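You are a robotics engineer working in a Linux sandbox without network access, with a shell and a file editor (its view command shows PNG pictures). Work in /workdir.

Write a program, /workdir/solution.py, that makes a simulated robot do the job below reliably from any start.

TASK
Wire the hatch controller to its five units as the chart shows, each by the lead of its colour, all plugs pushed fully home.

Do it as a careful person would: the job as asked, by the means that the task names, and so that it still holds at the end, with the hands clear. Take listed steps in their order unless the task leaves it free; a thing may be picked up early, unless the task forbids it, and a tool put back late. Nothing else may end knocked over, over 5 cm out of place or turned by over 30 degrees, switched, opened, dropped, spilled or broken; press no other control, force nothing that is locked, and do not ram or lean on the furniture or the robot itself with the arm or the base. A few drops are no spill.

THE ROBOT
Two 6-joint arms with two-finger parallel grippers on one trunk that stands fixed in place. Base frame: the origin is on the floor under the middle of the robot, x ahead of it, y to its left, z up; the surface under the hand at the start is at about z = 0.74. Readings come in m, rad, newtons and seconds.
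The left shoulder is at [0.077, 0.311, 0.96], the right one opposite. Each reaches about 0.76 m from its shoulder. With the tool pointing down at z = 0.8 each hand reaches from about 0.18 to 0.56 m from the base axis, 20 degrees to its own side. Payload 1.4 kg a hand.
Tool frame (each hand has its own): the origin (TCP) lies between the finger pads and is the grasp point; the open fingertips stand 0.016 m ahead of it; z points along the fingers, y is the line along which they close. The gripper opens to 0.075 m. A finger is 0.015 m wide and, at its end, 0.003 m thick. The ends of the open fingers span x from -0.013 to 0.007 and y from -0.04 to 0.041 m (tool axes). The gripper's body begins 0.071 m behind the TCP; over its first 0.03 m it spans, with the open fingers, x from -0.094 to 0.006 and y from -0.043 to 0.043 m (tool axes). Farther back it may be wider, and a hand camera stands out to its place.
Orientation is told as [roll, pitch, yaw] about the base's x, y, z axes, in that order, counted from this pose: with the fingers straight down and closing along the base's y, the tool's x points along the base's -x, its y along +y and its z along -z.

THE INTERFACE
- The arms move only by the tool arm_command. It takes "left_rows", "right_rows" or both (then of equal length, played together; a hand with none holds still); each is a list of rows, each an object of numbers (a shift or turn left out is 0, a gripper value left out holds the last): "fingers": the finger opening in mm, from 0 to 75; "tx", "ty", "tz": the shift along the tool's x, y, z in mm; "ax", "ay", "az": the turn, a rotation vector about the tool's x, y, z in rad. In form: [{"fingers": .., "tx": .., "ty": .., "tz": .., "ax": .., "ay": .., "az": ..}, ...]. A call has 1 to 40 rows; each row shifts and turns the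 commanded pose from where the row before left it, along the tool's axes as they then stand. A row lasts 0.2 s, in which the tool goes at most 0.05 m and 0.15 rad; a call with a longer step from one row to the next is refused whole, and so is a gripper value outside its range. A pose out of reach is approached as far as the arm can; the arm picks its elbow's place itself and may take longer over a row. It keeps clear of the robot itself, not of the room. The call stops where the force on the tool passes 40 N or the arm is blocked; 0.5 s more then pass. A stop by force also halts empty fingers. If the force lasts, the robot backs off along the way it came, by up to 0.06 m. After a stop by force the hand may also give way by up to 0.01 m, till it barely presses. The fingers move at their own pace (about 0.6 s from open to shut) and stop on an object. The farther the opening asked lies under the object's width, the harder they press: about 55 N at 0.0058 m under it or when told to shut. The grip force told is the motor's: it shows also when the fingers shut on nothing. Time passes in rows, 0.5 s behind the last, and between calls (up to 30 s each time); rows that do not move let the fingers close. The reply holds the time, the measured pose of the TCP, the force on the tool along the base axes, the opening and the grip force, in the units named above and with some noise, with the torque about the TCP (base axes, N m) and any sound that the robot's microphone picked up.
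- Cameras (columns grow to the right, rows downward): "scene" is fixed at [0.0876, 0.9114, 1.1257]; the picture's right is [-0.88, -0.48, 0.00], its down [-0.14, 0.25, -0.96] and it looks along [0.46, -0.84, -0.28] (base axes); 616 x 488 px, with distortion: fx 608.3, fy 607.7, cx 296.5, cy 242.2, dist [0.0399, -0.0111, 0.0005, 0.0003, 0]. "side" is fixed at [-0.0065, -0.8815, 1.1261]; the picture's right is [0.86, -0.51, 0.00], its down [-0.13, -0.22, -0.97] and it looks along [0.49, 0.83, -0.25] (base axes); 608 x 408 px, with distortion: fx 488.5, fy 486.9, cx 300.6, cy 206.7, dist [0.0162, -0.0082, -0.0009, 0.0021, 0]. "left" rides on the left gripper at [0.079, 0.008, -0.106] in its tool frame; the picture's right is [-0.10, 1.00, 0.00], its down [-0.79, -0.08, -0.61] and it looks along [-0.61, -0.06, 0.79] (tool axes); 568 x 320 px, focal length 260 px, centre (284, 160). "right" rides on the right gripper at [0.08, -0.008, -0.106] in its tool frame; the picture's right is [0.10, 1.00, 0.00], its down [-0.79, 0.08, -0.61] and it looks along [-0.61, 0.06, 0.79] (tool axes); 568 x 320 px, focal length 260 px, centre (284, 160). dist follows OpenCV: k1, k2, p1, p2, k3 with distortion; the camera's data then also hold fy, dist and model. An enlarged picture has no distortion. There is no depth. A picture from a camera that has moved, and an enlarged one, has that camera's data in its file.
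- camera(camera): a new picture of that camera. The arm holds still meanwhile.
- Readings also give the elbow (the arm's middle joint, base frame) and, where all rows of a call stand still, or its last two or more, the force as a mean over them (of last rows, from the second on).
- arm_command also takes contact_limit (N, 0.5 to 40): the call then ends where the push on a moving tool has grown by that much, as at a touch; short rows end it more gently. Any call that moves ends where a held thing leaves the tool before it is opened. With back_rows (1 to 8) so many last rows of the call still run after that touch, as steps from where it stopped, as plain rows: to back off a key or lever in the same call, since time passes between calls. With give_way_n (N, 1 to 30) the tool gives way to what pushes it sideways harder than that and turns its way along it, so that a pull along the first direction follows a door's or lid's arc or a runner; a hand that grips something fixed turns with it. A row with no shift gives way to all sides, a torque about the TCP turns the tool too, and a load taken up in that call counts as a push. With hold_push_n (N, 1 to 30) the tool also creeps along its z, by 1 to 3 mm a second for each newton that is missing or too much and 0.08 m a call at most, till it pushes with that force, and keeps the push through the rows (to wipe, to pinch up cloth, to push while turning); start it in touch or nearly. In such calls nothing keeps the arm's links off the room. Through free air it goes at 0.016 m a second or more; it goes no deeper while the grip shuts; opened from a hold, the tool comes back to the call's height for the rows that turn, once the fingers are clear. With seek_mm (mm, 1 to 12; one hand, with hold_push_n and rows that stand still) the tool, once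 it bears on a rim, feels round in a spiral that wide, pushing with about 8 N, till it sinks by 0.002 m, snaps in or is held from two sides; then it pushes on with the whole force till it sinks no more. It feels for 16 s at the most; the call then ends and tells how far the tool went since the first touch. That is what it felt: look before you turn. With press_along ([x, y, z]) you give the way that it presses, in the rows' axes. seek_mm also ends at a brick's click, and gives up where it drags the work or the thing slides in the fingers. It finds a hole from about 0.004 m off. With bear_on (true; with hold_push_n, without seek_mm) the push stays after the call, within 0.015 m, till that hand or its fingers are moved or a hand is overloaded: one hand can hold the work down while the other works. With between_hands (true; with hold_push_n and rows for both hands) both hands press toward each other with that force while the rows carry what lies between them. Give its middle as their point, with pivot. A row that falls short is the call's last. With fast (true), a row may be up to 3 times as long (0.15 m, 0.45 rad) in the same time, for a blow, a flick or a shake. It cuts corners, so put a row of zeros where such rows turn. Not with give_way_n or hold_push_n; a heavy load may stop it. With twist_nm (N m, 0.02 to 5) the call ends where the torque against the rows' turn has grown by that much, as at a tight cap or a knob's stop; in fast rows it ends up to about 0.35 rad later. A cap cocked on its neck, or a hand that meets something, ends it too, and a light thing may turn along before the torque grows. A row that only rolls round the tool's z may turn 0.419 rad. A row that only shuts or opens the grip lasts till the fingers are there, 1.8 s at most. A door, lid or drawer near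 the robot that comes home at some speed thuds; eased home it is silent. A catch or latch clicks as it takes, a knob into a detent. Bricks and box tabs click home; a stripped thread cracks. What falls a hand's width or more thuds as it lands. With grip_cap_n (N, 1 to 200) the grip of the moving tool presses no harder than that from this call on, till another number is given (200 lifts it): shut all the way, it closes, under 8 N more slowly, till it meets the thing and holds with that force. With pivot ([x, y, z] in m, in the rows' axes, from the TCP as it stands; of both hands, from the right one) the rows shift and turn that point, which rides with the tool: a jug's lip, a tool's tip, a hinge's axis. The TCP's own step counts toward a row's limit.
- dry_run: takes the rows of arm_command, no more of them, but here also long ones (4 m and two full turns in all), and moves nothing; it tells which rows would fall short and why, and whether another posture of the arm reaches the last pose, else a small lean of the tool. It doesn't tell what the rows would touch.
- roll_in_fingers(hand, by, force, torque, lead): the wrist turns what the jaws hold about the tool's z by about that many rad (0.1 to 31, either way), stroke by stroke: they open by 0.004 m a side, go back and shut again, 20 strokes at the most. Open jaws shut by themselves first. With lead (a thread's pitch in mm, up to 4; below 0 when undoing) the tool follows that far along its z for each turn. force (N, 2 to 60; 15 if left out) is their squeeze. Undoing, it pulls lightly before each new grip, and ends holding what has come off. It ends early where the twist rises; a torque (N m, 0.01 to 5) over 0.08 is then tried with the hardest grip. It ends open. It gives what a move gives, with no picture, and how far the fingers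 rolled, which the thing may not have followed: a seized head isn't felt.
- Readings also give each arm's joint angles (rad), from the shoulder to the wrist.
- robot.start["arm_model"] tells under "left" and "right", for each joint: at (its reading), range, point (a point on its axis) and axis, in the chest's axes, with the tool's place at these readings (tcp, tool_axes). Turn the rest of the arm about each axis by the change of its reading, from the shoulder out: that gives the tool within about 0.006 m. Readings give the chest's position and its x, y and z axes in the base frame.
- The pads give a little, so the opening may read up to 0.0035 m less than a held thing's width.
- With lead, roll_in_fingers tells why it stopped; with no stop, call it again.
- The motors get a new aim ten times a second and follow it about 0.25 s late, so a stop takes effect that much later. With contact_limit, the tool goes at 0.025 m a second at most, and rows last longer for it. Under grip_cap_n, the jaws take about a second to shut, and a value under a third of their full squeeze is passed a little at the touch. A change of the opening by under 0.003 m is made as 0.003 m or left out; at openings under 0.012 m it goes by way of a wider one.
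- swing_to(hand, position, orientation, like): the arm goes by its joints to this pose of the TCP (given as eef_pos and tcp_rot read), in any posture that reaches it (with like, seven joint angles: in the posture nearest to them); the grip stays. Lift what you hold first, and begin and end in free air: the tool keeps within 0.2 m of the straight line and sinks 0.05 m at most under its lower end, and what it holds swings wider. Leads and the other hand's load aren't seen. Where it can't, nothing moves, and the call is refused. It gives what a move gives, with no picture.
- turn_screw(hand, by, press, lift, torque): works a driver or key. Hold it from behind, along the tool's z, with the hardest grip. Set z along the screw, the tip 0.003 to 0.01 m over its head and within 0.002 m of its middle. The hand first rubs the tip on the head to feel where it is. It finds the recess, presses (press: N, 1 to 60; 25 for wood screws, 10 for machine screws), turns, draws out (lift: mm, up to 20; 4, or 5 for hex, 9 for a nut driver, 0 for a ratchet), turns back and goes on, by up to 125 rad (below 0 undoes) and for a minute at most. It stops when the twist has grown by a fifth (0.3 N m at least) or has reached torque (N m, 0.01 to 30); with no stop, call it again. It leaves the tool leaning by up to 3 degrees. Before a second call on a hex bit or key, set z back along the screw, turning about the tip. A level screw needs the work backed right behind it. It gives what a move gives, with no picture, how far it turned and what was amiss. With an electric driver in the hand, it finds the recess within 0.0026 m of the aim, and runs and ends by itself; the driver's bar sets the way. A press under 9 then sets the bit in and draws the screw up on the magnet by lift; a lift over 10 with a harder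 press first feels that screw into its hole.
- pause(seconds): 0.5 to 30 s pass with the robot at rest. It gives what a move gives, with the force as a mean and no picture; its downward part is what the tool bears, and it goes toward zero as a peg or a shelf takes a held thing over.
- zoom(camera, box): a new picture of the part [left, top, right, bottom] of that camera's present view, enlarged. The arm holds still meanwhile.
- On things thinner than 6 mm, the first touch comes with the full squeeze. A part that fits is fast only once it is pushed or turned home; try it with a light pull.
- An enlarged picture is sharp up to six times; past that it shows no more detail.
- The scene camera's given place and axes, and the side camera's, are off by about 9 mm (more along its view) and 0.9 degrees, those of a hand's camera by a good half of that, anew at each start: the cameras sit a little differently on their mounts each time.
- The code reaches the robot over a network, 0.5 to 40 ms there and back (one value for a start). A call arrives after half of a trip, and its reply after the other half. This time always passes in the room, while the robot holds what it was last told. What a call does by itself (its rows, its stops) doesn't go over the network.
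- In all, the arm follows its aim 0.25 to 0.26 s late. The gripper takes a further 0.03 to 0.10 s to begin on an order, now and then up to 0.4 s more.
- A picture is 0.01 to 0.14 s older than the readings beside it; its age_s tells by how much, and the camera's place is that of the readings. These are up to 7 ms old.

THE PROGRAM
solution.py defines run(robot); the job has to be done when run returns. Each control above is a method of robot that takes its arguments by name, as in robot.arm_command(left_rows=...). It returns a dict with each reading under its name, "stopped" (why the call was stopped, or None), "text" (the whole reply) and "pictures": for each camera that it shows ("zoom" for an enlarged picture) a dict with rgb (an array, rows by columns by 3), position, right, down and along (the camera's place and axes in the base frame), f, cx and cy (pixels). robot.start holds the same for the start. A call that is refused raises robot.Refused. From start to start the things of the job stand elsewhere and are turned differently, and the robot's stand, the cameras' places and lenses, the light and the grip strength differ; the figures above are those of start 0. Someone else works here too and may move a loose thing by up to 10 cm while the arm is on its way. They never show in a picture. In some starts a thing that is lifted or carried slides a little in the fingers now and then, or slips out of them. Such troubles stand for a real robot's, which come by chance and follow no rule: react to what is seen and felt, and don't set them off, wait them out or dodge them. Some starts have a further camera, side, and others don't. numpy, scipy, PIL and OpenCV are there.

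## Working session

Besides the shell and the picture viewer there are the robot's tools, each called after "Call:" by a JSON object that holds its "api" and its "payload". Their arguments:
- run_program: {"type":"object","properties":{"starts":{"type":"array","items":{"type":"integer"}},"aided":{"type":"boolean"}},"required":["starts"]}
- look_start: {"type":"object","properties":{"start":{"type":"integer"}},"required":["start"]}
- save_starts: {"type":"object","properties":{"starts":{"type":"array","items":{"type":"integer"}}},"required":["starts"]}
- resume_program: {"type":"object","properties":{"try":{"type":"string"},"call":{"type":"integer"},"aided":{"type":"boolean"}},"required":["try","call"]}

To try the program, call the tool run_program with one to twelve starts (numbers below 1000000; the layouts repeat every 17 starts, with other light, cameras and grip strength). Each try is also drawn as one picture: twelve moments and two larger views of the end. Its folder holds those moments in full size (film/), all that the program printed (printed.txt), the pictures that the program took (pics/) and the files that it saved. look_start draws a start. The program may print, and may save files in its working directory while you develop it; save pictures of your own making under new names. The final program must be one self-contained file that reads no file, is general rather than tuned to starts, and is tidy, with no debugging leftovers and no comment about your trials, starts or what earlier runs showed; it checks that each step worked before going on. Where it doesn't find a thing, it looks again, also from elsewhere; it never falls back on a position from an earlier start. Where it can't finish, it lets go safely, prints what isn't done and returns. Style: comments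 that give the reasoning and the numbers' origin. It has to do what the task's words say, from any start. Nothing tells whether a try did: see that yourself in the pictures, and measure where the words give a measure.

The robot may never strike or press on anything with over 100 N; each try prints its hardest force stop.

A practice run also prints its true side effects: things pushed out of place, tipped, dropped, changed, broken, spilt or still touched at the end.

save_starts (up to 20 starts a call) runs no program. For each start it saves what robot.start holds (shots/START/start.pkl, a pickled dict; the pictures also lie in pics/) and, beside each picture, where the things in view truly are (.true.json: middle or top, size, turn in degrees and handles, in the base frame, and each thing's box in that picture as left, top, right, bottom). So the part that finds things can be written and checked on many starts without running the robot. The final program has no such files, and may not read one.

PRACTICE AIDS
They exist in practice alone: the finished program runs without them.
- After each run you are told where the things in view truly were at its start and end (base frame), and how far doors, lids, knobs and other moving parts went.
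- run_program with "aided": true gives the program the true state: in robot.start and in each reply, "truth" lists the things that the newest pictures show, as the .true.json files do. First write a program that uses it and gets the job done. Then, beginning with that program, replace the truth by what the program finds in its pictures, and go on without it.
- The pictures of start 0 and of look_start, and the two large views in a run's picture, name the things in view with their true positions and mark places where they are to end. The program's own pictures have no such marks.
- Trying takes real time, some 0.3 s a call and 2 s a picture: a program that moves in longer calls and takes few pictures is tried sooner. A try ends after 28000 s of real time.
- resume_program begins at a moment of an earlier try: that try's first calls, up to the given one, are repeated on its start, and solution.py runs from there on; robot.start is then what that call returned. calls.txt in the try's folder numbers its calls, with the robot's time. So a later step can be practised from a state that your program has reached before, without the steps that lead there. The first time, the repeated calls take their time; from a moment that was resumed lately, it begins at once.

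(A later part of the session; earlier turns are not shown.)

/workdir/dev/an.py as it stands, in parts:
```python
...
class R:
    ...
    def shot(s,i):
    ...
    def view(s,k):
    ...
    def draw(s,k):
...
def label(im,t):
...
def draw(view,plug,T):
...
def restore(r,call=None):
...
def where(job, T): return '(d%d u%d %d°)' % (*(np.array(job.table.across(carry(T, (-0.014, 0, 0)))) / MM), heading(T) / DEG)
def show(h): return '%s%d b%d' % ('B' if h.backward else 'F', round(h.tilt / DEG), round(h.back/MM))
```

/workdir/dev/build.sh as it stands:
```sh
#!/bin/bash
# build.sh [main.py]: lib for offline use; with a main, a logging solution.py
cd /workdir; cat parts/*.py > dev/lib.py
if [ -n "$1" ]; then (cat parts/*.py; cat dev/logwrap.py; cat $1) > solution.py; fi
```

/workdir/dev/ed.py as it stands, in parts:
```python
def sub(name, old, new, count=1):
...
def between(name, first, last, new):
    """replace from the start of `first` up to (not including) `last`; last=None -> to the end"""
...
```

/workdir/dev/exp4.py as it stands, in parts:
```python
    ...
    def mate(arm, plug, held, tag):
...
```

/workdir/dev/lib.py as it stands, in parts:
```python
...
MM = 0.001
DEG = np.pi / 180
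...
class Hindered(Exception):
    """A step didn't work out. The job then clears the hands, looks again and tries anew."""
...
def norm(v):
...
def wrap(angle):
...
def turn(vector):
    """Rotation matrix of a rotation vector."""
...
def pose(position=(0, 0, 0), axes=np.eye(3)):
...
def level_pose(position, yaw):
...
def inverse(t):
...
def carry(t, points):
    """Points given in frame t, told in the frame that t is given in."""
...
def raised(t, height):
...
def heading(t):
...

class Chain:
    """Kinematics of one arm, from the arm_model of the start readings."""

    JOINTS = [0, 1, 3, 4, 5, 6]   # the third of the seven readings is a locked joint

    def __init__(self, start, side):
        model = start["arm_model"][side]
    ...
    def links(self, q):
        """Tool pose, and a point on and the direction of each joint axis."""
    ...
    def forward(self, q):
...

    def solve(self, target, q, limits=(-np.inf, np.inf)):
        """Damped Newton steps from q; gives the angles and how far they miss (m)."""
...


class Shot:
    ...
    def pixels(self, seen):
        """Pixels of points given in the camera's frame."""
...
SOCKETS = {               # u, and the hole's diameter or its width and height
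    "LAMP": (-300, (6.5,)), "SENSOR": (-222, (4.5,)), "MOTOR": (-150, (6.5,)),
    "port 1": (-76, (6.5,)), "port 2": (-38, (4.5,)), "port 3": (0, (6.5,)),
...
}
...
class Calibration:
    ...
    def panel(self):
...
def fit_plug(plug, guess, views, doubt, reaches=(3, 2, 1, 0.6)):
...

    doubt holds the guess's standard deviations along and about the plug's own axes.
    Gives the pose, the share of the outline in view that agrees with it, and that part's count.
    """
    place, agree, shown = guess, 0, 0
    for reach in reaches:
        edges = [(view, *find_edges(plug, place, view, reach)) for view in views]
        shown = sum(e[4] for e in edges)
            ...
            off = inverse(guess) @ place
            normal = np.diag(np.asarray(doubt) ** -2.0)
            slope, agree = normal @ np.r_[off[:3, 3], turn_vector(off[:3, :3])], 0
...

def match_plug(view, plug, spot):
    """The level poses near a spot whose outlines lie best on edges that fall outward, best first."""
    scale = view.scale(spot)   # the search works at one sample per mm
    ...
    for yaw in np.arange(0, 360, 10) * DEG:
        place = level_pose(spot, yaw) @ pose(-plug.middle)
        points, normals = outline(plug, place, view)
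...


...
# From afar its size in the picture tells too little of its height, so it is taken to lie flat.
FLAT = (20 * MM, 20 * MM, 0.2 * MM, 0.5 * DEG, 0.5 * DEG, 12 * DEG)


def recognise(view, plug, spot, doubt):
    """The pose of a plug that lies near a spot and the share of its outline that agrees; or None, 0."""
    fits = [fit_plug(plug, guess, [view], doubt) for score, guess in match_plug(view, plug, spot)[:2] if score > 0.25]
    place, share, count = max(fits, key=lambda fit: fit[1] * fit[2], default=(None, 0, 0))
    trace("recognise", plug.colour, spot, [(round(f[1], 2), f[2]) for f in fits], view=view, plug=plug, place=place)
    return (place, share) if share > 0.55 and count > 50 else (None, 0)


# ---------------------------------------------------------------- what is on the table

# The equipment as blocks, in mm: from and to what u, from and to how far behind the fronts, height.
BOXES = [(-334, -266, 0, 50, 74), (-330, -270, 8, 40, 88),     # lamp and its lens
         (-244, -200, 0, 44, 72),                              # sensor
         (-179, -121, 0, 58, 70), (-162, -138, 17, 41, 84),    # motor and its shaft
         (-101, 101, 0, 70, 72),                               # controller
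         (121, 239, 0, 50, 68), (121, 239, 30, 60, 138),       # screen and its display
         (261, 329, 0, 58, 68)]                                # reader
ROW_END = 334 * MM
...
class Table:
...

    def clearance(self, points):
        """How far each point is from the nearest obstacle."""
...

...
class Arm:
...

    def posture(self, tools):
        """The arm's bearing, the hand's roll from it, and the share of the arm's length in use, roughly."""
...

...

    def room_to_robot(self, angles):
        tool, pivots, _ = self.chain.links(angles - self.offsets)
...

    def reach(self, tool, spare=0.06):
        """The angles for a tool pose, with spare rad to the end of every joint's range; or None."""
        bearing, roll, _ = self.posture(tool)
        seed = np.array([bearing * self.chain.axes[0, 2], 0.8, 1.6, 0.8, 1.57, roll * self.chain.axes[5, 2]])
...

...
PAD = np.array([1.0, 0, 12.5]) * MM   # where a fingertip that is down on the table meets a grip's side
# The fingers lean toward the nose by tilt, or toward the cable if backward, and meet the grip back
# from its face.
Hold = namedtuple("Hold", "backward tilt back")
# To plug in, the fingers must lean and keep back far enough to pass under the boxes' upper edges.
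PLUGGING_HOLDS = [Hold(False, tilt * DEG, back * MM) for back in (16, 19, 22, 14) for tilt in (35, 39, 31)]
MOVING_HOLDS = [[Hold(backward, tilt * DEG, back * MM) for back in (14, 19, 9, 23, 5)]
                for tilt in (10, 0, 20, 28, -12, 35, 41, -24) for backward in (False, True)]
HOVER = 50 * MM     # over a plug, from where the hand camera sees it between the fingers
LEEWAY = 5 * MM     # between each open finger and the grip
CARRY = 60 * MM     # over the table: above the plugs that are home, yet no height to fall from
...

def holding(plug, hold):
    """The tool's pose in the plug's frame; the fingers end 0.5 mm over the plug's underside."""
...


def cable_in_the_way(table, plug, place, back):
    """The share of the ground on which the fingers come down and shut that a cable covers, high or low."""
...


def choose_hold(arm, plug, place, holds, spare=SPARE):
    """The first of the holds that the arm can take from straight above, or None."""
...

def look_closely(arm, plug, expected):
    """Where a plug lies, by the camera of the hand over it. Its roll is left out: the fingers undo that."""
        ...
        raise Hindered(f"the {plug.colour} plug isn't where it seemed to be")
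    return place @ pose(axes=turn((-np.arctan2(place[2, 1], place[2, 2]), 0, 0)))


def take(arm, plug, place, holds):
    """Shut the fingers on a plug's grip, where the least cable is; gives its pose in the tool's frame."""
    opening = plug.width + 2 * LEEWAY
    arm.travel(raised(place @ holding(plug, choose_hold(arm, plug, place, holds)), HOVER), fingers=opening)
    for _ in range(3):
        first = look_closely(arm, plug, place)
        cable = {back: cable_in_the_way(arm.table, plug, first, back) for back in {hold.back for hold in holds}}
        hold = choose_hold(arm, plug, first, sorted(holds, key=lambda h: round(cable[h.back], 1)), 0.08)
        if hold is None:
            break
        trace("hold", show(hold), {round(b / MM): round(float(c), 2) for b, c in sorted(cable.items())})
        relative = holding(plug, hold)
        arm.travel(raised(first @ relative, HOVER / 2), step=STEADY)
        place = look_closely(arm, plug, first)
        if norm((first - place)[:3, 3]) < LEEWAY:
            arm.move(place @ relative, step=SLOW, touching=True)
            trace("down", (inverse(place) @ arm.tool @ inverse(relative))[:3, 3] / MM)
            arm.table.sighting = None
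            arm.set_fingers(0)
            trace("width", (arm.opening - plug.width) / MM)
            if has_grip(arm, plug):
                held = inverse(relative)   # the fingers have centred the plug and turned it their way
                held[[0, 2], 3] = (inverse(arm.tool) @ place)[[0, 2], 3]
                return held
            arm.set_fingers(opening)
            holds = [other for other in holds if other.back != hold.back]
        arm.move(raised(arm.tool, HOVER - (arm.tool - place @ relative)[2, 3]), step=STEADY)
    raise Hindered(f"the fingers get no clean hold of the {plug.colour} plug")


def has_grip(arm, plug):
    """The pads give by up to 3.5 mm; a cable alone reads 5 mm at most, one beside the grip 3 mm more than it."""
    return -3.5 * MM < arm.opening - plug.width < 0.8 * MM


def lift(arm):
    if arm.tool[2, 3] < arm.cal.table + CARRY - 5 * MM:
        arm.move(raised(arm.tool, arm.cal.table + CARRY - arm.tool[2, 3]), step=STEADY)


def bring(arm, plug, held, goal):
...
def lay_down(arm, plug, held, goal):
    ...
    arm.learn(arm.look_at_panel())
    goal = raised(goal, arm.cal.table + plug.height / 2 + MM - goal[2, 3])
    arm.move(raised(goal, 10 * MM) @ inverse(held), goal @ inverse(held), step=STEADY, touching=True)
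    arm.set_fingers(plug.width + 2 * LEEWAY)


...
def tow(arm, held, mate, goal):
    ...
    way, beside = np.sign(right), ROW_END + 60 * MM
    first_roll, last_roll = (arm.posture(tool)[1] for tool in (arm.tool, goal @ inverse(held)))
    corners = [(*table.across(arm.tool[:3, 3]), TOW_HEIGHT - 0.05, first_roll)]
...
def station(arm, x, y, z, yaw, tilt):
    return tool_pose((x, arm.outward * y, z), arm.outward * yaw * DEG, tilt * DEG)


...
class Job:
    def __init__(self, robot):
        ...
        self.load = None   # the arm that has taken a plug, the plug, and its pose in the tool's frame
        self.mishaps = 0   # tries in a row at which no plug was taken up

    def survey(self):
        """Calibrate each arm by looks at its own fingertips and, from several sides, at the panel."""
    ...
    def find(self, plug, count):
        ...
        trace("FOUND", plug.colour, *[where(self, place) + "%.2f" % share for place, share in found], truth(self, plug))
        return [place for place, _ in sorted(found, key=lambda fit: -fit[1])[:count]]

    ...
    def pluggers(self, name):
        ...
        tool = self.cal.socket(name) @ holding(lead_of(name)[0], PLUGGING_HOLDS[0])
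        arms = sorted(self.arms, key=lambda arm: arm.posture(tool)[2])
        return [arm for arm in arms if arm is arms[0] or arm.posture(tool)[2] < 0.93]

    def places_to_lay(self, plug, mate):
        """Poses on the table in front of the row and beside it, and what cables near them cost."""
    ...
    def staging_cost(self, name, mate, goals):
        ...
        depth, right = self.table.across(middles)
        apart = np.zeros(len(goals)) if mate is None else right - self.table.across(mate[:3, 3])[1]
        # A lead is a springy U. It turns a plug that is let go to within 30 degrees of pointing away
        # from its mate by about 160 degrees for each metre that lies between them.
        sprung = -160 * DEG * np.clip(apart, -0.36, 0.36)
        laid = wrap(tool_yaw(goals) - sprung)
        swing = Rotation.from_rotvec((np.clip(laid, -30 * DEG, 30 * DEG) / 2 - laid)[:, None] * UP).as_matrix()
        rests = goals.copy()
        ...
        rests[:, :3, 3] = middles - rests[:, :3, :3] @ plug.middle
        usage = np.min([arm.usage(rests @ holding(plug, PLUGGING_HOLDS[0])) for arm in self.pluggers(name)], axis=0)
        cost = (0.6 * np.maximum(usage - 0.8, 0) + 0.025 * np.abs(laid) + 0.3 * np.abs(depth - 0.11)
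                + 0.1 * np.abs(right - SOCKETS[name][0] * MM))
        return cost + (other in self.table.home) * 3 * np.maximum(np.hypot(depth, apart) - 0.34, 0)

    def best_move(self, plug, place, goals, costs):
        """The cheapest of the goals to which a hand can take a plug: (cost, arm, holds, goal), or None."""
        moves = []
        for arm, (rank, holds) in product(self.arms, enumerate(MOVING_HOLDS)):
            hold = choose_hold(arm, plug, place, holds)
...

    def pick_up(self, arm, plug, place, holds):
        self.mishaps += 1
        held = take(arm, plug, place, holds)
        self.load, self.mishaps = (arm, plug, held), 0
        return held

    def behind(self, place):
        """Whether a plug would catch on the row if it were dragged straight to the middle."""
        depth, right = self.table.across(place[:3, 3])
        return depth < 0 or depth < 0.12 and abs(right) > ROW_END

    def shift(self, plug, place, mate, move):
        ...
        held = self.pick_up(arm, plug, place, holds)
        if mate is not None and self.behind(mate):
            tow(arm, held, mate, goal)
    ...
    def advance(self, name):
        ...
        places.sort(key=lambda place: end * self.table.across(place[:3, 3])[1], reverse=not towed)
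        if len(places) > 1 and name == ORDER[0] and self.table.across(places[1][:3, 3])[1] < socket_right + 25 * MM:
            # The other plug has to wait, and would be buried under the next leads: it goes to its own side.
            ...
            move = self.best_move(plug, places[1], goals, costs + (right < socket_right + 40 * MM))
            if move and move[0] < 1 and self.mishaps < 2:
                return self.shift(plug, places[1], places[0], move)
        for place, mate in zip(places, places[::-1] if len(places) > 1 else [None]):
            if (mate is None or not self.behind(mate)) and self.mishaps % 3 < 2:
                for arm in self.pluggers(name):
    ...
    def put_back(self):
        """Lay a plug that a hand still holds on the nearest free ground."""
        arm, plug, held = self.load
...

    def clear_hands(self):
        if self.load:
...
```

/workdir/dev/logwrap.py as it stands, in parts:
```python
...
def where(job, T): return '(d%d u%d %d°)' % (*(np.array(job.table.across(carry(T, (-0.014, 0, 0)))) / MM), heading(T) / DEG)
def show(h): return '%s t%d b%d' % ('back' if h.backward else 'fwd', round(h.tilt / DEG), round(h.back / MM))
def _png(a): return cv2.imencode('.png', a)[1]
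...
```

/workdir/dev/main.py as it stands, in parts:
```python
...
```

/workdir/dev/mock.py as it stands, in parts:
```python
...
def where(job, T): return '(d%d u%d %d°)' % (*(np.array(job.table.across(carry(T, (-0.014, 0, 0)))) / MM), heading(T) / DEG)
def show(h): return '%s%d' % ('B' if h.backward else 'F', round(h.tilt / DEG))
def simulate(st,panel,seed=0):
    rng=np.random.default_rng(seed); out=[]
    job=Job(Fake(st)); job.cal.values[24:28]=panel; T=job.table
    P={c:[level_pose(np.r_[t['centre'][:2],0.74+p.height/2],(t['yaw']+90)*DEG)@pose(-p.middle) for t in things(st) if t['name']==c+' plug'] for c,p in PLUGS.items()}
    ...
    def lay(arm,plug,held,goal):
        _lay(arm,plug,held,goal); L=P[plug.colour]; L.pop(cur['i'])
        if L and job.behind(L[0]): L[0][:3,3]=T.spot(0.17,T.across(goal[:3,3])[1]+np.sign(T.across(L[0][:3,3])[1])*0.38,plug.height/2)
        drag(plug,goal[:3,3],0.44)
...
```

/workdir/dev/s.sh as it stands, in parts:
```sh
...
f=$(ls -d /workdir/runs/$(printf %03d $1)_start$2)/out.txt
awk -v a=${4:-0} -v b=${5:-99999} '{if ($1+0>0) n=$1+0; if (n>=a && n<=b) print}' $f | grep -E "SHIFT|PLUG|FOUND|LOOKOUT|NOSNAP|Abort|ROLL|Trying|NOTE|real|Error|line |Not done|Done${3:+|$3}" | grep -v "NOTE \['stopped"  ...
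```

View /workdir/view/a.png

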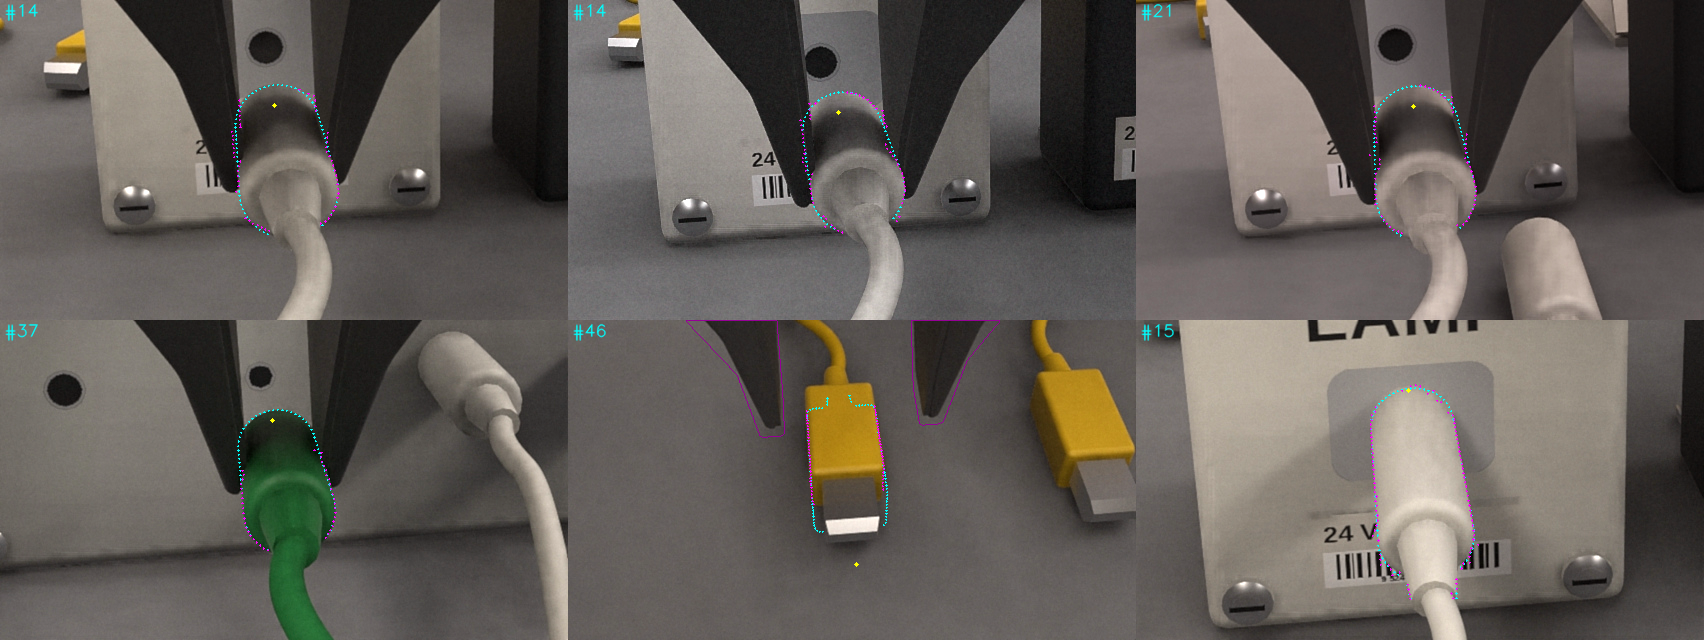

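```bash
cd /workdir; cat dev/ed.py; cp -r parts dev/parts_013; dev/py <<'EOF'
from ed import *
sub('10','''    JOINTS = [0, 1, 3, 4, 5, 6]   # the third of the seven readings is a locked joint
''','''    JOINTS = [0, 1, 3, 4, 5, 6]   # the third of the seven readings is a locked joint
    STRAIGHT = np.array([0, 0, 90, 0, 90, 0]) * DEG   # the upper arm upright, forearm and fingers ahead
''')
sub('10','''    def solve(self, target, q, limits''','''    def postures(self, tools):
        """Angles, elbow up, for many tool poses at once, and the length of arm that each leaves unused.

        The base turns the arm's plane, three joints pitch in that plane, then the hand yaws and rolls.
        """
        straight, (base, shoulder, elbow, wrist, knuckle, _), axes = self.links(self.STRAIGHT)
        centre = np.r_[knuckle[0], wrist[1:]]   # where the last two axes cross
        upper, fore, hand = norm(np.diff([shoulder, elbow, wrist, centre], axis=0))
        moves = tools @ inverse(straight)
        target = (moves @ np.r_[centre, 1])[..., :3] - base
        bearing = np.arctan2(target[..., 1], target[..., 0])
        level = (moves[..., 0, :] + 1j * moves[..., 1, :]) * np.exp(-1j * bearing)[..., None]
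        pitch = np.arctan2(-moves[..., 2, 0], level.real[..., 0])
        yaw = np.arcsin(np.clip(level.imag[..., 0], -1, 1))
        roll = np.arctan2(-level.imag[..., 2], level.imag[..., 1])
        out = norm(target[..., :2]) - (shoulder - base)[0] - hand * np.cos(pitch)
        up = target[..., 2] - (shoulder - base)[2] + hand * np.sin(pitch)
        span = np.hypot(out, up)
        at_shoulder, at_wrist = (np.arccos(np.clip((span ** 2 + way * (upper ** 2 - fore ** 2)) / (2 * span * limb), -1, 1))
                                 for way, limb in ((1, upper), (-1, fore)))
        lean, bend = np.arctan2(out, up) - at_shoulder, at_shoulder + at_wrist + np.arcsin((wrist - elbow)[2] / fore)
        angles = (bearing * axes[0, 2], lean, bend, np.pi / 2 + pitch - lean - bend,
                  np.pi / 2 + yaw * axes[4, 2], roll * axes[5, 0])
        return np.stack(angles, axis=-1), upper + fore - span

    def solve(self, target, q, limits''')
between('50','    def posture(self, tools):','    def room_to_robot','''    def slack(self, tools):
        """For many poses at once, what is left to the nearest joint limit (rad); 0.1 m of reach count as 1 rad."""
        angles, unused = self.chain.postures(tools)
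        low, high = self.limits(0)
        camera = tools[..., :3, :3] @ CAMERA_CORNERS.T + tools[..., :3, 3:]
        # The robot minds its stand by its own readings, which may be 25 mm off; reach has the last word.
        off_stand = (np.abs(camera) - STAND[:, None]).max(axis=-2).min(axis=-1) + 25 * MM
        off_table = camera[..., 2, :].min(axis=-1) - self.cal.table + 8 * MM
        return np.minimum(np.minimum(angles - low, high - angles).min(axis=-1),
                          np.min([unused, off_stand, off_table], axis=0) / 0.1)

    def roll(self, tool):
        """How far the hand is rolled from the arm's plane, anticlockwise as seen from the wrist."""
        return self.chain.postures(tool)[0][5] * self.outward

''')
between('50','        bearing, roll, _ = self.posture(tool)','    def clearance','''        if self.slack(tool) < spare:
            return None
        angles = self.chain.solve(tool, self.chain.postures(tool)[0])[0]
        return angles if self.room_to_robot(angles) > (spare - 0.1) * 0.1 else None

''')
between('60','# The fingers lean toward the nose','HOVER = ','''# The fingers lean toward the nose by tilt, or toward the cable if backward, and meet the grip back
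# from its face. They may come askew, to swing the camera clear of a box; the plug turns as they shut.
Hold = namedtuple("Hold", "backward tilt back skew")
# To plug in, the fingers must lean and keep back far enough to pass under the boxes' upper edges.
PLUGGING_HOLDS = [Hold(False, tilt * DEG, back * MM, 0) for back in (16, 19, 22, 14) for tilt in (35, 39, 31)]
MOVING_HOLDS = [[Hold(backward, tilt * DEG, back * MM, skew * DEG) for back in (14, 19, 9, 23, 5)]
                for skew in (0, 10, -10, 20, -20) for tilt in (10, 0, 20, 28, -12, 35, 41, -24)
                for backward in (False, True)]
''')
between('60','def holding(plug, hold):','def cable_in_the_way','''def holding(plug, hold, shut=True):
    """The tool's pose in the plug's frame; the fingers end 0.5 mm over the plug's underside."""
    tool = tool_pose((0, 0, 0), np.pi * hold.backward + (0 if shut else hold.skew), hold.tilt)
    lowest = carry(tool, np.array([(6, 0, 17), (-1, 0, 17)]) * MM)[:, 2].min()
    return pose((-hold.back, 0, 0.5 * MM - plug.height / 2) - np.r_[carry(tool, PAD)[:2], lowest]) @ tool


def opening_for(plug, hold):
    return plug.width + 2 * LEEWAY + 20 * MM * abs(hold.skew)   # up to 20 mm of a leaning finger flank the grip


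''')
between('60','def choose_hold','def look_closely','''def first_possible(arm, tools, opening, spare):
    """The index of the first of the tool poses that the arm can come down to from straight above, or None."""
    for i in np.flatnonzero(np.minimum(arm.slack(tools), arm.slack(raised(tools, CARRY))) > spare):
        way = [raised(tools[i], height) for height in np.linspace(0, CARRY, 5)]
        if (all(arm.reach(tool, spare) is not None for tool in (way[0], way[-1]))
                and arm.clearance(way, opening) > 40 * MM * spare):
            return i
    return None


def choose_hold(arm, plug, place, holds, spare=SPARE):
    tools = place @ np.array([holding(plug, hold, False) for hold in holds])
    first = first_possible(arm, tools, opening_for(plug, holds[0]), spare)
    return None if first is None else holds[first]


''')
between('60','def take(arm','def lift(arm)','''def take(arm, plug, place, holds):
    """Shut the fingers on a plug's grip, where the least cable is; gives its pose in the tool's frame."""
    hold = choose_hold(arm, plug, place, holds) or holds[0]
    opening = opening_for(plug, hold)
    arm.travel(raised(place @ holding(plug, hold, False), HOVER), fingers=opening)
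    for _ in range(3):
        first = look_closely(arm, plug, place)
        cable = {back: cable_in_the_way(arm.table, plug, first, back) for back in {hold.back for hold in holds}}
        hold = choose_hold(arm, plug, first, sorted(holds, key=lambda h: round(cable[h.back], 1)), 0.08)
        if hold is None:
            break
        trace("hold", show(hold), {round(b / MM): round(float(c), 2) for b, c in sorted(cable.items())})
        relative = holding(plug, hold, False)
        arm.travel(raised(first @ relative, HOVER / 2), step=STEADY)
        place = look_closely(arm, plug, first)
        goal = place @ relative
        if norm((first - place)[:3, 3]) < LEEWAY:
            for _ in range(2):   # a joint that sticks leaves the hand some millimetres off
                arm.move(goal, step=SLOW, touching=True)
                trace("down", (inverse(place) @ arm.tool @ inverse(relative))[:3, 3] / MM)
                if np.all(np.abs((arm.tool - goal)[:3, 3] @ place[:3, :3]) < np.array([3, 2.5, 2]) * MM):
                    break
            arm.table.sighting = None
            arm.set_fingers(0)
            trace("width", (arm.opening - plug.width) / MM)
            if has_grip(arm, plug):
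                held = inverse(holding(plug, hold))   # the fingers have centred the plug and turned it their way
                held[[0, 2], 3] += (inverse(arm.tool) @ goal)[[0, 2], 3]
                return held
            arm.set_fingers(opening)
            holds = [other for other in holds if other.back != hold.back]
        arm.move(raised(arm.tool, HOVER - (arm.tool - goal)[2, 3]), step=STEADY)
    raise Hindered(f"the fingers get no clean hold of the {plug.colour} plug")


def has_grip(arm, plug):
    """The pads give by up to 3.5 mm; a cable alone reads 5 mm at most, one beside the grip 3 mm more than it."""
    return any(-3.5 * MM < arm.opening - size < 0.8 * MM for size in (plug.width, plug.height))


def held_on_its_side(arm, plug):
    """Whether the fingers, whose pads mostly give 1 mm, span a flat plug's height rather than its width."""
    return not plug.round and arm.opening + MM < (plug.width + plug.height) / 2


''')
sub('60','''    goal = raised(goal, arm.cal.table + plug.height / 2 + MM - goal[2, 3])
    arm.move(raised(goal, 10 * MM) @ inverse(held), goal @ inverse(held), step=STEADY, touching=True)
    arm.set_fingers(plug.width + 2 * LEEWAY)
''','''    tool, opening = goal @ inverse(held), arm.opening + 2 * LEEWAY
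    lowest = min(goal[2, 3] - plug.height / 2, carry(tool, hand_points(opening))[:, 2].min())
    tool = raised(tool, arm.cal.table + MM - lowest)
    arm.move(raised(tool, 10 * MM), tool, step=STEADY, touching=True)
    arm.set_fingers(opening)
    if abs(goal[2, 1]) > 0.5:   # a plug that is tipped out lies on the lower finger till that is drawn away
        arm.move(pose(30 * MM * goal[:3, 2]) @ tool)
''')
sub('60','''first_roll, last_roll = (arm.posture(tool)[1] for tool in (arm.tool, goal @ inverse(held)))''','''first_roll, last_roll = arm.roll(arm.tool), arm.roll(goal @ inverse(held))''')
between('80','        arms = sorted(self.arms, key=lambda arm: arm.posture','    def places_to_lay','''        unused = {arm: arm.chain.postures(tool)[1] for arm in self.arms}
        arms = sorted(self.arms, key=unused.get, reverse=True)
        return [arm for arm in arms if arm is arms[0] or unused[arm] > 36 * MM]

''')
between('80','        usage = np.min([arm.usage(rests','        return cost + (other','''        slack = np.max([arm.slack(rests @ holding(plug, PLUGGING_HOLDS[0])) for arm in self.pluggers(name)], axis=0)
        # Laid over 60 degrees from there, it twists the cable, which may throw either plug on its side.
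        cost = (0.15 * np.clip(0.5 - slack, 0, 0.8) + 0.025 * np.abs(laid) + 0.4 * np.maximum(np.abs(laid) - 60 * DEG, 0)
                + 0.3 * np.abs(depth - 0.11) + 0.1 * np.abs(right - SOCKETS[name][0] * MM))
''')
between('80','        moves = []\n','    def pick_up','''        best = None
        order = np.argsort(costs)
        goals, costs = goals[order], costs[order]
        for (rank, holds), arm in product(enumerate(MOVING_HOLDS), self.arms):
            cheaper = costs + rank * MM < (best[0] if best else np.inf)
            hold = choose_hold(arm, plug, place, holds) if cheaper.any() else None
            if hold:
                # A hand that went the long way round would put a whole twist into the cable.
                tools = goals @ holding(plug, hold)
                turned = np.abs(tool_yaw(tools) - tool_yaw(place @ holding(plug, hold)))
                open_to = np.flatnonzero(cheaper & (turned < 100 * DEG))
                first = first_possible(arm, tools[open_to], 30 * MM, 0.16)
                if first is not None:
                    best = costs[open_to[first]] + rank * MM, arm, holds, goals[open_to[first]]
        return best

''')
sub('80','''        self.load, self.mishaps = (arm, plug, held), 0
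''','''        self.load, self.mishaps = (arm, plug, held), 0
        if held_on_its_side(arm, plug):
            raise Hindered(f"the {plug.colour} plug lies on its side and has to be tipped over")
''')
between('80','        if len(places) > 1 and name == ORDER[0]','            if move and move[0] < 1','''        if len(places) > 1 and end * (socket_right - self.table.across(places[1][:3, 3])[1]) < 35 * MM and not towed:
            # The other plug has to wait, and would be buried under this one or the next leads: it goes to its own side.
            goals, costs = self.places_to_lay(plug, places[0])
            depth, right = self.table.across(goals[:, :3, 3])
            beyond = end * (socket_right - right)
            costs += np.hypot(depth - 0.07, beyond - 0.07) + 0.05 * np.abs(tool_yaw(goals)) + (beyond < 50 * MM)
            move = self.best_move(plug, places[1], goals, costs)
''')
between('80','        """Lay a plug that a hand still holds','    def clear_hands','''        """Lay a plug that a hand still holds on the nearest free ground, flat if it was on its side."""
        arm, plug, held = self.load
        arm.anchor()
        if not has_grip(arm, plug):
            return
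        place = arm.tool @ held
        if abs(self.table.across(place[:3, 3])[0]) < 25 * MM and place[2, 3] > self.cal.table + 25 * MM:
            arm.move(pose(-25 * MM * place[:3, 0]) @ arm.tool, step=0.01, touching=True)   # out of a socket
        goals, costs = self.places_to_lay(plug, None)
        costs += norm((goals - place)[:, :3, 3]) + 0.1 * np.abs(wrap(tool_yaw(goals) - heading(place)))
        if held_on_its_side(arm, plug):
            # It topples from 40 degrees on. Should the cable's twist throw it back, the other way is next.
            goals, self.tip = goals @ pose(axes=turn((self.tip, 0, 0))), -self.tip
        goals = goals[np.argsort(costs)]
        first = first_possible(arm, goals @ inverse(held), 30 * MM, SPARE)
        if first is None:
            raise Hindered(f"there is no place for the {plug.colour} plug")
        trace("PUTBACK", where(self, place), "->", where(self, goals[first]), round(goals[first][2, 1], 2))
        lay_down(arm, plug, held, goals[first])

''')
sub('80','''        self.mishaps = 0   # tries in a row at which no plug was taken up
''','''        self.mishaps = 0   # tries in a row at which no plug was taken up
        self.tip = 56 * DEG   # the roll with which a plug that lay on its side is let go
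''')
EOF
grep -n "posture(\|usage" parts/*; dev/build.sh; dev/py <<'EOF'
r=R(13,11); job=restore(r); rng=np.random.default_rng(0)
for arm in job.arms:
    Q=np.array([rng.uniform([-1,0,0.6,-0.5,0.5,-2],[1,1.2,2.4,0.7,2.6,2]) for _ in range(200)])
    T=np.array([arm.chain.forward(q) for q in Q]); A,u=arm.chain.postures(T); print(np.abs(A-Q).max(0)*1e3, arm.roll(tool_pose((0.4,0.3*arm.outward,0.8),0.5,0)))
EOF
```

```text
def sub(name, old, new, count=1):
    import glob
    f = glob.glob(f'/workdir/parts/{name}*')[0]; s = open(f).read()
    assert s.count(old) >= 1, (name, old[:60])
    assert count != 1 or s.count(old) == 1, (name, 'many', old[:60])
    open(f, 'w').write(s.replace(old, new))
def between(name, first, last, new):
    """replace from the start of `first` up to (not including) `last`; last=None -> to the end"""
    import glob
    f = glob.glob(f'/workdir/parts/{name}*')[0]; s = open(f).read()
    a = s.index(first); b = len(s) if last is None else s.index(last, a + 1)
    open(f, 'w').write(s[:a] + new + s[b:])
[0.3  0.62 1.2  0.71 0.25 0.42] 0.4440159996133662
[0.37 0.51 1.05 0.5  0.24 0.37] 0.4440435676297581
```

```bash
cd /workdir; python3 - <<'EOF'
s=open('dev/mock.py').read()
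s=s.replace("job.cal.values[24:28]=panel;","job.cal.values[24:28]=panel; job.cal.values[24]=(0.454 if panel[0]<0.48 else 0.504)+rng.normal()*0.004; job.cal.values[25]=min(panel[1],0.10)+rng.normal()*0.008; job.cal.values[26]=0.778; job.cal.values[27]=0; job.cal.values[:6]=rng.normal(size=6)*JOINT_DOUBT; job.cal.values[12:18]=rng.normal(size=6)*JOINT_DOUBT;")
s=s.replace("def show(h): return '%s%d' % ('B' if h.backward else 'F', round(h.tilt / DEG))","def show(h): return '%s%d%s' % ('B' if h.backward else 'F', round(h.tilt / DEG), 's%d'%round(h.skew/DEG) if h.skew else '')")
s=s.replace("""T.spot(0.17,T.across(goal[:3,3])[1]+np.sign(T.across(L[0][:3,3])[1])*0.38""","""T.spot(0.11,T.across(goal[:3,3])[1]+np.sign(T.across(L[0][:3,3])[1])*0.41""")
open('dev/mock.py','w').write(s)
s=open('dev/logwrap.py').read()
s=s.replace("def show(h): return '%s t%d b%d' % ('back' if h.backward else 'fwd', round(h.tilt / DEG), round(h.back / MM))","def show(h): return '%s%d b%d%s' % ('B' if h.backward else 'F', round(h.tilt / DEG), round(h.back / MM), ' skew%d' % round(h.skew / DEG) if h.skew else '')")
open('dev/logwrap.py','w').write(s)
EOF
sed -i 's/SHIFT|PLUG|/SHIFT|PUTBACK|PLUG|/' dev/s.sh
cat > dev/t_mock.py <<'EOF'
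from mock import *
def go(seed,starts=range(17),full=False):
    pan=pickle.load(open('/workdir/dev/panels.pkl','rb'))
    for st in starts:
        t=time.time(); n,out,rows=simulate(st,pan[st],seed*100+st)
        out=[o for i,o in enumerate(out) if o not in out[:i] or o[0]=='P']
        if full: print(st,n,rows,'%.0fs'%(time.time()-t),' '.join(o for o in out if o[2] in full or o[0]=='!'))
        elif n<10 or any(o[0]=='!' for o in out): print(seed,st,n,' '.join(o for i,o in enumerate(out) if o[0]=='!' or (i+1<len(out) and out[i+1][0]=='!')))
EOF
dev/py <<'EOF'
from t_mock import go
go(0,full='yr')
EOF
```

```text
0 10 1976 3s S:yl (d-128 u-428 174°)>(d135 u5 -120°)B28 S:yr (d135 u5 -82°)>(d105 u185 -59°)B10 P:yr P:yr S:rr (d-145 u364 -151°)>(d135 u-54 130°)B28s-10 S:rl (d135 u-54 66°)>(d105 u-144 59°)F10 P:rl S:rr (d109 u238 -92°)>(d120 u-69 -10°)F10 P:rl
1 10 1722 3s S:yl (d-181 u-350 -174°)>(d105 u155 -130°)B35s-10 P:yl P:yl S:rr (d-148 u457 -165°)>(d90 u110 119°)B20 S:rl (d90 u110 69°)>(d105 u-144 59°)F10 P:rl P:rl
2 10 1744 3s S:yl (d12 u-431 -151°)>(d105 u125 -120°)B-12 S:yr (d105 u125 -77°)>(d105 u185 -59°)F10 P:yr P:yr S:rr (d-164 u412 167°)>(d90 u-84 130°)B28 P:rr P:rr
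3 10 1876 3s S:yl (d-59 u-480 173°)>(d90 u-99 -109°)B10 S:yr (d90 u-99 -65°)>(d105 u185 -59°)B10 P:yr P:yr S:rr (d60 u442 144°)>(d135 u-9 110°)B0 S:rr (d135 u-9 77°)>(d105 u-144 59°)F10 P:rl P:rr
4 8 1410 7s !! the yellow plug lies where no hand can take it. S:rr (d-83 u436 -148°)>(d135 u-9 119°)B20 S:rl (d135 u-9 68°)>(d105 u-159 59°)F10 P:rl P:rl
5 10 1900 3s S:yl (d58 u-442 -146°)>(d120 u-69 -109°)B0 S:yr (d120 u-69 -68°)>(d105 u185 -59°)B10 P:yr P:yr S:rr (d-145 u433 142°)>(d90 u125 100°)B20 S:rr (d90 u125 76°)>(d105 u-159 40°)F20 P:rl P:rl
6 10 1824 3s S:yl (d-114 u-443 -168°)>(d135 u35 -120°)B28 S:yr (d135 u35 -63°)>(d105 u185 -59°)F10 P:yr P:yr S:rr (d-88 u478 166°)>(d135 u5 119°)B20 S:rl (d135 u5 69°)>(d105 u-144 59°)F10 P:rl P:rl
7 10 1768 3s S:yl (d-209 u-331 175°)>(d105 u65 -130°)B35 S:yr (d105 u65 -72°)>(d105 u200 -50°)B10 P:yr P:yr S:rr (d-147 u468 150°)>(d165 u410 59°)B20 S:rr (d165 u410 59°)>(d105 u-144 50°)F20 P:rl P:rl
8 10 1783 3s S:yl (d5 u-445 145°)>(d105 u200 -120°)B-12 P:yr P:yr S:rr (d-195 u420 -162°)>(d135 u-9 130°)B28 S:rl (d135 u-9 74°)>(d105 u-144 59°)B10 P:rl P:rl
9 10 1689 3s S:yl (d-183 u-349 -179°)>(d75 u80 -120°)B28s10 S:yl (d75 u80 -85°)>(d105 u185 -59°)F10 P:yr P:yl S:rr (d-80 u485 166°)>(d60 u125 100°)B0 S:rl (d60 u125 66°)>(d105 u-144 59°)F10 P:rl P:rl
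10 10 1767 3s S:yl (d-60 u-408 -175°)>(d135 u5 -109°)B10 S:yl (d135 u5 -81°)>(d105 u185 -59°)F10 P:yr P:yr S:rr (d-136 u339 -169°)>(d135 u320 -69°)B20 S:rr (d135 u320 53°)>(d105 u-144 59°)F28 P:rl P:rl
11 10 1780 3s S:yl (d-175 u-339 159°)>(d90 u80 -130°)B28 S:yr (d90 u80 -76°)>(d105 u185 -50°)B10 P:yr P:yr S:rr (d-5 u472 -171°)>(d105 u-99 119°)B-12 S:rl (d105 u-99 80°)>(d105 u-159 50°)B10 P:rl P:rl
12 10 1756 3s S:yl (d-124 u-393 162°)>(d105 u110 -130°)B35 S:yr (d105 u110 -70°)>(d105 u215 -50°)F10 P:yr P:yl S:rr (d-40 u462 157°)>(d120 u110 110°)B10 S:rl (d120 u110 84°)>(d105 u-144 59°)B10 P:rl P:rl
13 10 1901 4s S:yl (d-81 u-423 -153°)>(d135 u5 -120°)B20 S:yr (d135 u5 -72°)>(d105 u185 -59°)F10 P:yr P:yr S:rr (d-64 u456 169°)>(d135 u-39 119°)B20 S:rl (d135 u-39 80°)>(d105 u-174 59°)B10 P:rl P:rl
14 10 1702 3s S:yl (d-35 u-505 180°)>(d120 u65 -120°)B10 P:yr P:yr S:rr (d-118 u460 -153°)>(d135 u-9 119°)B35 S:rl (d135 u-9 64°)>(d105 u-174 59°)F10 P:rl P:rl
15 10 1696 3s S:yl (d-150 u-397 160°)>(d135 u20 -130°)B20 S:yr (d135 u20 -64°)>(d105 u185 -59°)F10 P:yr P:yr S:rr (d14 u473 155°)>(d90 u-84 110°)B0 P:rr P:rr
16 10 1767 3s S:yl (d3 u-421 -156°)>(d120 u125 -120°)B0 P:yr S:yl (d101 u-210 92°)>(d105 u80 20°)F10 P:yr S:rr (d-64 u477 -158°)>(d135 u-24 119°)B20 S:rl (d135 u-24 65°)>(d105 u-159 59°)F10 P:rl P:rl
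```

```bash
cd /workdir; dev/py <<'EOF'
from ed import *
sub('60','for skew in (0, 10, -10, 20, -20)','for skew in (0, 12, -12, 24, -24, 36, -36, 48, -48)')
sub('60','20 * MM * abs(hold.skew)   # up to 20 mm of a leaning finger flank the grip','(plug.grip + 8 * MM) * abs(np.sin(hold.skew))')
sub('80','''        apart = np.zeros(len(goals)) if mate is None else right - self.table.across(mate[:3, 3])[1]
''','''        apart = np.zeros(len(goals)) if mate is None else right - self.table.across(mate[:3, 3])[1]
        too_short = False
        if self.behind(mate):   # only a tow to about the middle brings that one round the row's end
            way = np.sign(self.table.across(mate[:3, 3])[1])
            apart, too_short = np.full(len(goals), -way), way * right > 0.03
''')
sub('80','''        return cost + (other in''','''        return cost + too_short + (other in''')
sub('80','''        """Whether a plug would catch on the row if it were dragged straight to the middle."""
        depth, right = self.table.across(place[:3, 3])
        return depth < 0 or depth < 0.12 and abs(right) > ROW_END
''','''        """Whether there is a plug that would catch on the row if it were dragged straight to the middle."""
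        if place is None:
            return False
        depth, right = self.table.across(place[:3, 3])
        return depth < -5 * MM or depth < 0.08 and abs(right) > ROW_END
''')
sub('80','if mate is not None and self.behind(mate):','if self.behind(mate):')
sub('80','if (mate is None or not self.behind(mate)) and','if not self.behind(mate) and')
EOF
dev/build.sh; dev/py <<'EOF'
from t_mock import *
go(0,(4,7,10),full='yr')
for s in (1,2,3): go(s)
EOF
```

```text
4 10 1787 4s S:yl (d-121 u-373 -143°)>(d135 u-24 -120°)B28s-36 S:yr (d135 u-24 -68°)>(d105 u185 -59°)B10 P:yr P:yr S:rr (d-83 u436 -148°)>(d135 u-9 119°)B20 S:rl (d135 u-9 84°)>(d105 u-159 59°)B10 P:rl S:rr (d104 u240 -92°)>(d120 u-69 -10°)F10 P:rl
7 10 1630 3s S:yl (d-209 u-331 175°)>(d135 u20 -130°)B35 S:yr (d135 u20 -72°)>(d105 u200 -50°)B10 P:yr P:yr S:rr (d-147 u468 150°)>(d90 u-69 130°)B20 S:rl (d90 u-69 86°)>(d105 u-159 59°)B10 P:rl P:rl
10 10 1553 3s S:yl (d-60 u-408 -175°)>(d135 u5 -109°)B10 P:yl P:yl S:rr (d-136 u339 -169°)>(d135 u5 130°)B20 S:rl (d135 u5 84°)>(d105 u-144 59°)B10 P:rl P:rlTraceback (most recent call last):
  File "/tmp/_p.py", line 4, in <module>
    for s in (1,2,3): go(s)
                      ~~^^^
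  File "/workdir/dev/t_mock.py", line 5, in go
    t=time.time(); n,out,rows=simulate(st,pan[st],seed*100+st)
                              ~~~~~~~~^^^^^^^^^^^^^^^^^^^^^^^^
  File "/workdir/dev/mock.py", line 52, in simulate
    for a in job.arms: a.move(station(a,*PARK))
                       ~~~~~~^^^^^^^^^^^^^^^^^^
  File "/workdir/dev/lib.py", line 1111, in move
    self.follow(self.plan(goals, step), fingers, touching)
                ~~~~~~~~~^^^^^^^^^^^^^
  File "/workdir/dev/lib.py", line 1037, in plan
    raise Hindered("a pose is out of reach")
lib.Hindered: a pose is out of reach
```

```bash
cd /workdir; dev/py <<'EOF'
from mock import *
job=Job(Fake(0)); rng=np.random.default_rng(1); arm=job.arms[0]
def test(p):
    out=[]
    for i in range(300):
        job.cal.values[:6]=rng.normal(size=6)*JOINT_DOUBT*1.2
        T=station(arm,*p); out.append((arm.slack(T),arm.room_to_robot(arm.chain.postures(T)[0])/MM))
    out=np.array(out); print(p,'slack %.2f/%.2f room %.0f/%.0f'%(out[:,0].min(),np.median(out[:,0]),out[:,1].min(),np.median(out[:,1])))
for p in [PARK,(0.235,0.45,1.0,-26,10),(0.24,0.45,1.0,-26,8)]+LOOKOUTS+PLAIN_GROUND+INSPECTIONS+PANEL_VIEWS: test(p)
for st in (0,1,11,15):
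    j=restore(R(13,st)); print(j.cal.values[:6]/DEG,j.cal.values[12:18]/DEG,j.cal.values[24:28]*1000)
EOF
```

```text
(0.22, 0.44, 1.0, -26, 10) slack 0.01/0.18 room 55/83
(0.235, 0.45, 1.0, -26, 10) slack 0.03/0.19 room 67/94
(0.24, 0.45, 1.0, -26, 8) slack 0.03/0.18 room 67/97
(0.45, 0.42, 0.95, -12, 5) slack 0.02/0.21 room 78/115
(0.28, 0.1, 0.96, -10, 0) slack 0.14/0.27 room 64/90
(0.46, 0.49, 0.92, -55, 5) slack 0.03/0.21 room 134/150
(0.26, 0.14, 0.9, -30, -15) slack 0.12/0.28 room 28/55
(0.3, 0.5, 0.96, 30, 0) slack 0.08/0.24 room 60/86
(0.28, 0.3, 0.96, 0, 0) slack 0.14/0.30 room 25/50
(0.3, 0.42, 0.85, 20, 0) slack 0.56/0.72 room 58/75
(0.27, 0.36, 0.85, 0, 0) slack 0.56/0.76 room 16/41
(0.33, 0.48, 0.85, 40, 0) slack 0.46/0.63 room 68/83
(0.28, 0.45, 0.82, -30, 0) slack 0.70/0.76 room 35/49
(0.3, 0.25, 0.82, 60, 0) slack 0.69/0.74 room 35/57
(0.4, 0.15, 0.93, 0, 22) slack 0.52/0.75 room 105/121
(0.4, 0.28, 0.9, 0, 30) slack 0.83/0.88 room 71/92
(0.4, 0.04, 0.9, 0, 30) slack 0.71/0.90 room 66/92
(0.33, 0.13, 0.92, -8, 35) slack 0.76/0.81 room 65/80
(0.36, -0.05, 0.86, 0, 30) slack 0.70/0.83 room 23/52
(0.35, 0.2, 0.86, 15, 45) slack 0.46/0.47 room 3/24
(0.36, 0.24, 0.85, -25, 20) slack 0.77/0.81 room 47/65
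(0.36, 0.33, 0.83, -5, 35) slack 0.43/0.48 room 10/36
[-1.45  0.07 -0.1   0.81  0.22 -2.7 ] [ 1.   -0.12  0.12 -3.15 -0.51  2.6 ] [505.85  13.72 773.19  26.98]
[ 1.15 -0.    0.61  0.02  1.06  0.59] [-0.6   0.    1.    1.7   0.6   0.72] [445.1   94.55 771.42 -14.87]
[ 1.19  0.25  0.17 -2.65  1.07  1.13] [-0.66  0.44  0.03  0.22  0.87  0.19] [454.95  -6.99 770.76 -18.49]
[-0.67  0.29  0.31  0.42  1.15 -1.08] [ 1.27 -0.15  0.47 -2.11  0.51 -0.18] [454.49 -92.47 771.25  17.22]
```

```bash
cd /workdir; dev/py <<'EOF'
from ed import *
sub('80','''    return tool_pose((x, arm.outward * y, z), arm.outward * yaw * DEG, tilt * DEG)
''','''    """A pose to look from; tilted further if this arm's wrist doesn't bend enough for it."""
    tools = [tool_pose((x, arm.outward * y, z), arm.outward * yaw * DEG, (tilt + more) * DEG) for more in (0, 4, 8, 12)]
    return max(tools, key=lambda tool: min(arm.slack(tool), 0.1))
''')
EOF
dev/build.sh; dev/py <<'EOF'
from t_mock import *
for s in (1,2,3): go(s)
EOF
```

```text
(no output)
```

```bash
cd /workdir; dev/py <<'EOF'
from ed import *
sub('40','''def match_plug(view, plug, spot):
    """The level poses near a spot whose outlines lie best on edges that fall outward, best first."""''','''def match_plug(view, plug, spot, roll):
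    """The level poses near a spot whose outlines lie best on edges that fall outward, best first."""''')
sub('40','place = level_pose(spot, yaw) @ pose(-plug.middle)','place = level_pose(spot, yaw) @ pose(-plug.middle, turn((roll, 0, 0)))')
between('40','def recognise',None,'''def recognise(view, plug, spot, doubt):
    """The pose of a plug that lies near a spot and the share of its outline that agrees; or None, 0."""
    def best_fit(rolls, middle, doubt):
        guesses = [guess for roll in rolls for score, guess in match_plug(view, plug, middle, roll)[:2] if score > 0.25]
        fits = [fit_plug(plug, guess, [view], doubt) for guess in guesses]
        return max(fits, key=lambda fit: fit[1] * fit[2], default=(None, 0, 0))

    place, share, count = best_fit([0], spot, doubt)
    flat = share
    if 0.25 < share < 0.85:
        rolls = [0] if plug.round else np.array([0, 45, 90, -45]) * DEG
        tumbled = best_fit(rolls, view.at_height(view.pixels(spot), view.table + plug.width / 2 + 2 * MM), TUMBLED)
        if tumbled[1] > max(share + 0.1, 0.7):   # with more freedom it has to fit better
            place, share, count = tumbled
    trace("recognise", plug.colour, spot, flat, share, count, view=view, plug=plug, place=place, spot=spot)
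    return (place, share) if share > 0.55 and count > 50 else (None, 0)
''')
sub('40','''FLAT = (20 * MM, 20 * MM, 0.2 * MM, 0.5 * DEG, 0.5 * DEG, 12 * DEG)
''','''FLAT = (20 * MM, 20 * MM, 0.2 * MM, 0.5 * DEG, 0.5 * DEG, 12 * DEG)
# A twisted cable can throw it on its side or prop it up at any roll.
TUMBLED = (20 * MM, 20 * MM, 1.5 * MM, 15 * DEG, 5 * DEG, 12 * DEG)
''')
sub('40','''    doubt holds the guess's standard deviations along and about the plug's own axes.
''','''    doubt holds the guess's standard deviations along and about the axes that it would have unrolled.
''')
sub('40','''    place, agree, shown = guess, 0, 0
''','''    place, agree, shown = guess, 0, 0
    scaled = np.kron(np.eye(2), (inverse(unrolled(guess)) @ guess)[:3, :3]) / np.array(doubt)[:, None]
''')
sub('40','normal = np.diag(np.asarray(doubt) ** -2.0)','normal = scaled.T @ scaled')
sub('10','''class Chain:''','''def unrolled(t):
    """The pose turned about its x axis till its y axis is level."""
    return t @ pose(axes=turn((-np.arctan2(t[2, 1], t[2, 2]), 0, 0)))


class Chain:''')
sub('60','    return place @ pose(axes=turn((-np.arctan2(place[2, 1], place[2, 2]), 0, 0)))\n','    return unrolled(place)\n')
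sub('80','return [place for place, _ in sorted(found','return [unrolled(place) for place, _ in sorted(found')
EOF
dev/build.sh; dev/py <<'EOF'
ims=[]
for st in (0,15):
    r=R(13,st)
    import re
    txt=open(r.dir+'/out.txt').read()
    for m in re.finditer(r'recognise (\w+) \[(.*?)\] (.*) #(\d+)',txt):
        k=int(m[4]); e=r.extra[k]; v=r.view(k); plug=PLUGS[m[1]]
        spot=v.at_height(v.shot.size/2,v.table+plug.height/2)
        sp=np.array([float(a) for a in m[2].split()])
        if norm(sp-spot)>0.012: spot=np.r_[sp[:2],spot[2]]
        got=[]; lib.trace=lambda *a,**k:got.append(a)
        t=time.time(); P,share=recognise(v,plug,spot,FLAT if v.shot.f>1000 else LYING)
        if got[0][3]<0.85:
            s='%d#%d %s f%.2f %.2f'%(st,k,m[1][0],got[0][3],got[0][4])
            if P is not None: s+=' z%.0f r%.0f p%.0f'%((carry(P,plug.middle)[2]-v.table)/MM,np.arctan2(P[2,1],P[2,2])/DEG,np.arcsin(P[2,0])/DEG)
            ims.append(label(cv2.resize(draw(v,plug,P),(340,192),interpolation=cv2.INTER_AREA),s))
print(len(ims)); save('a.png',mont(ims[::2][:48],6))
EOF
```

```text
118
```

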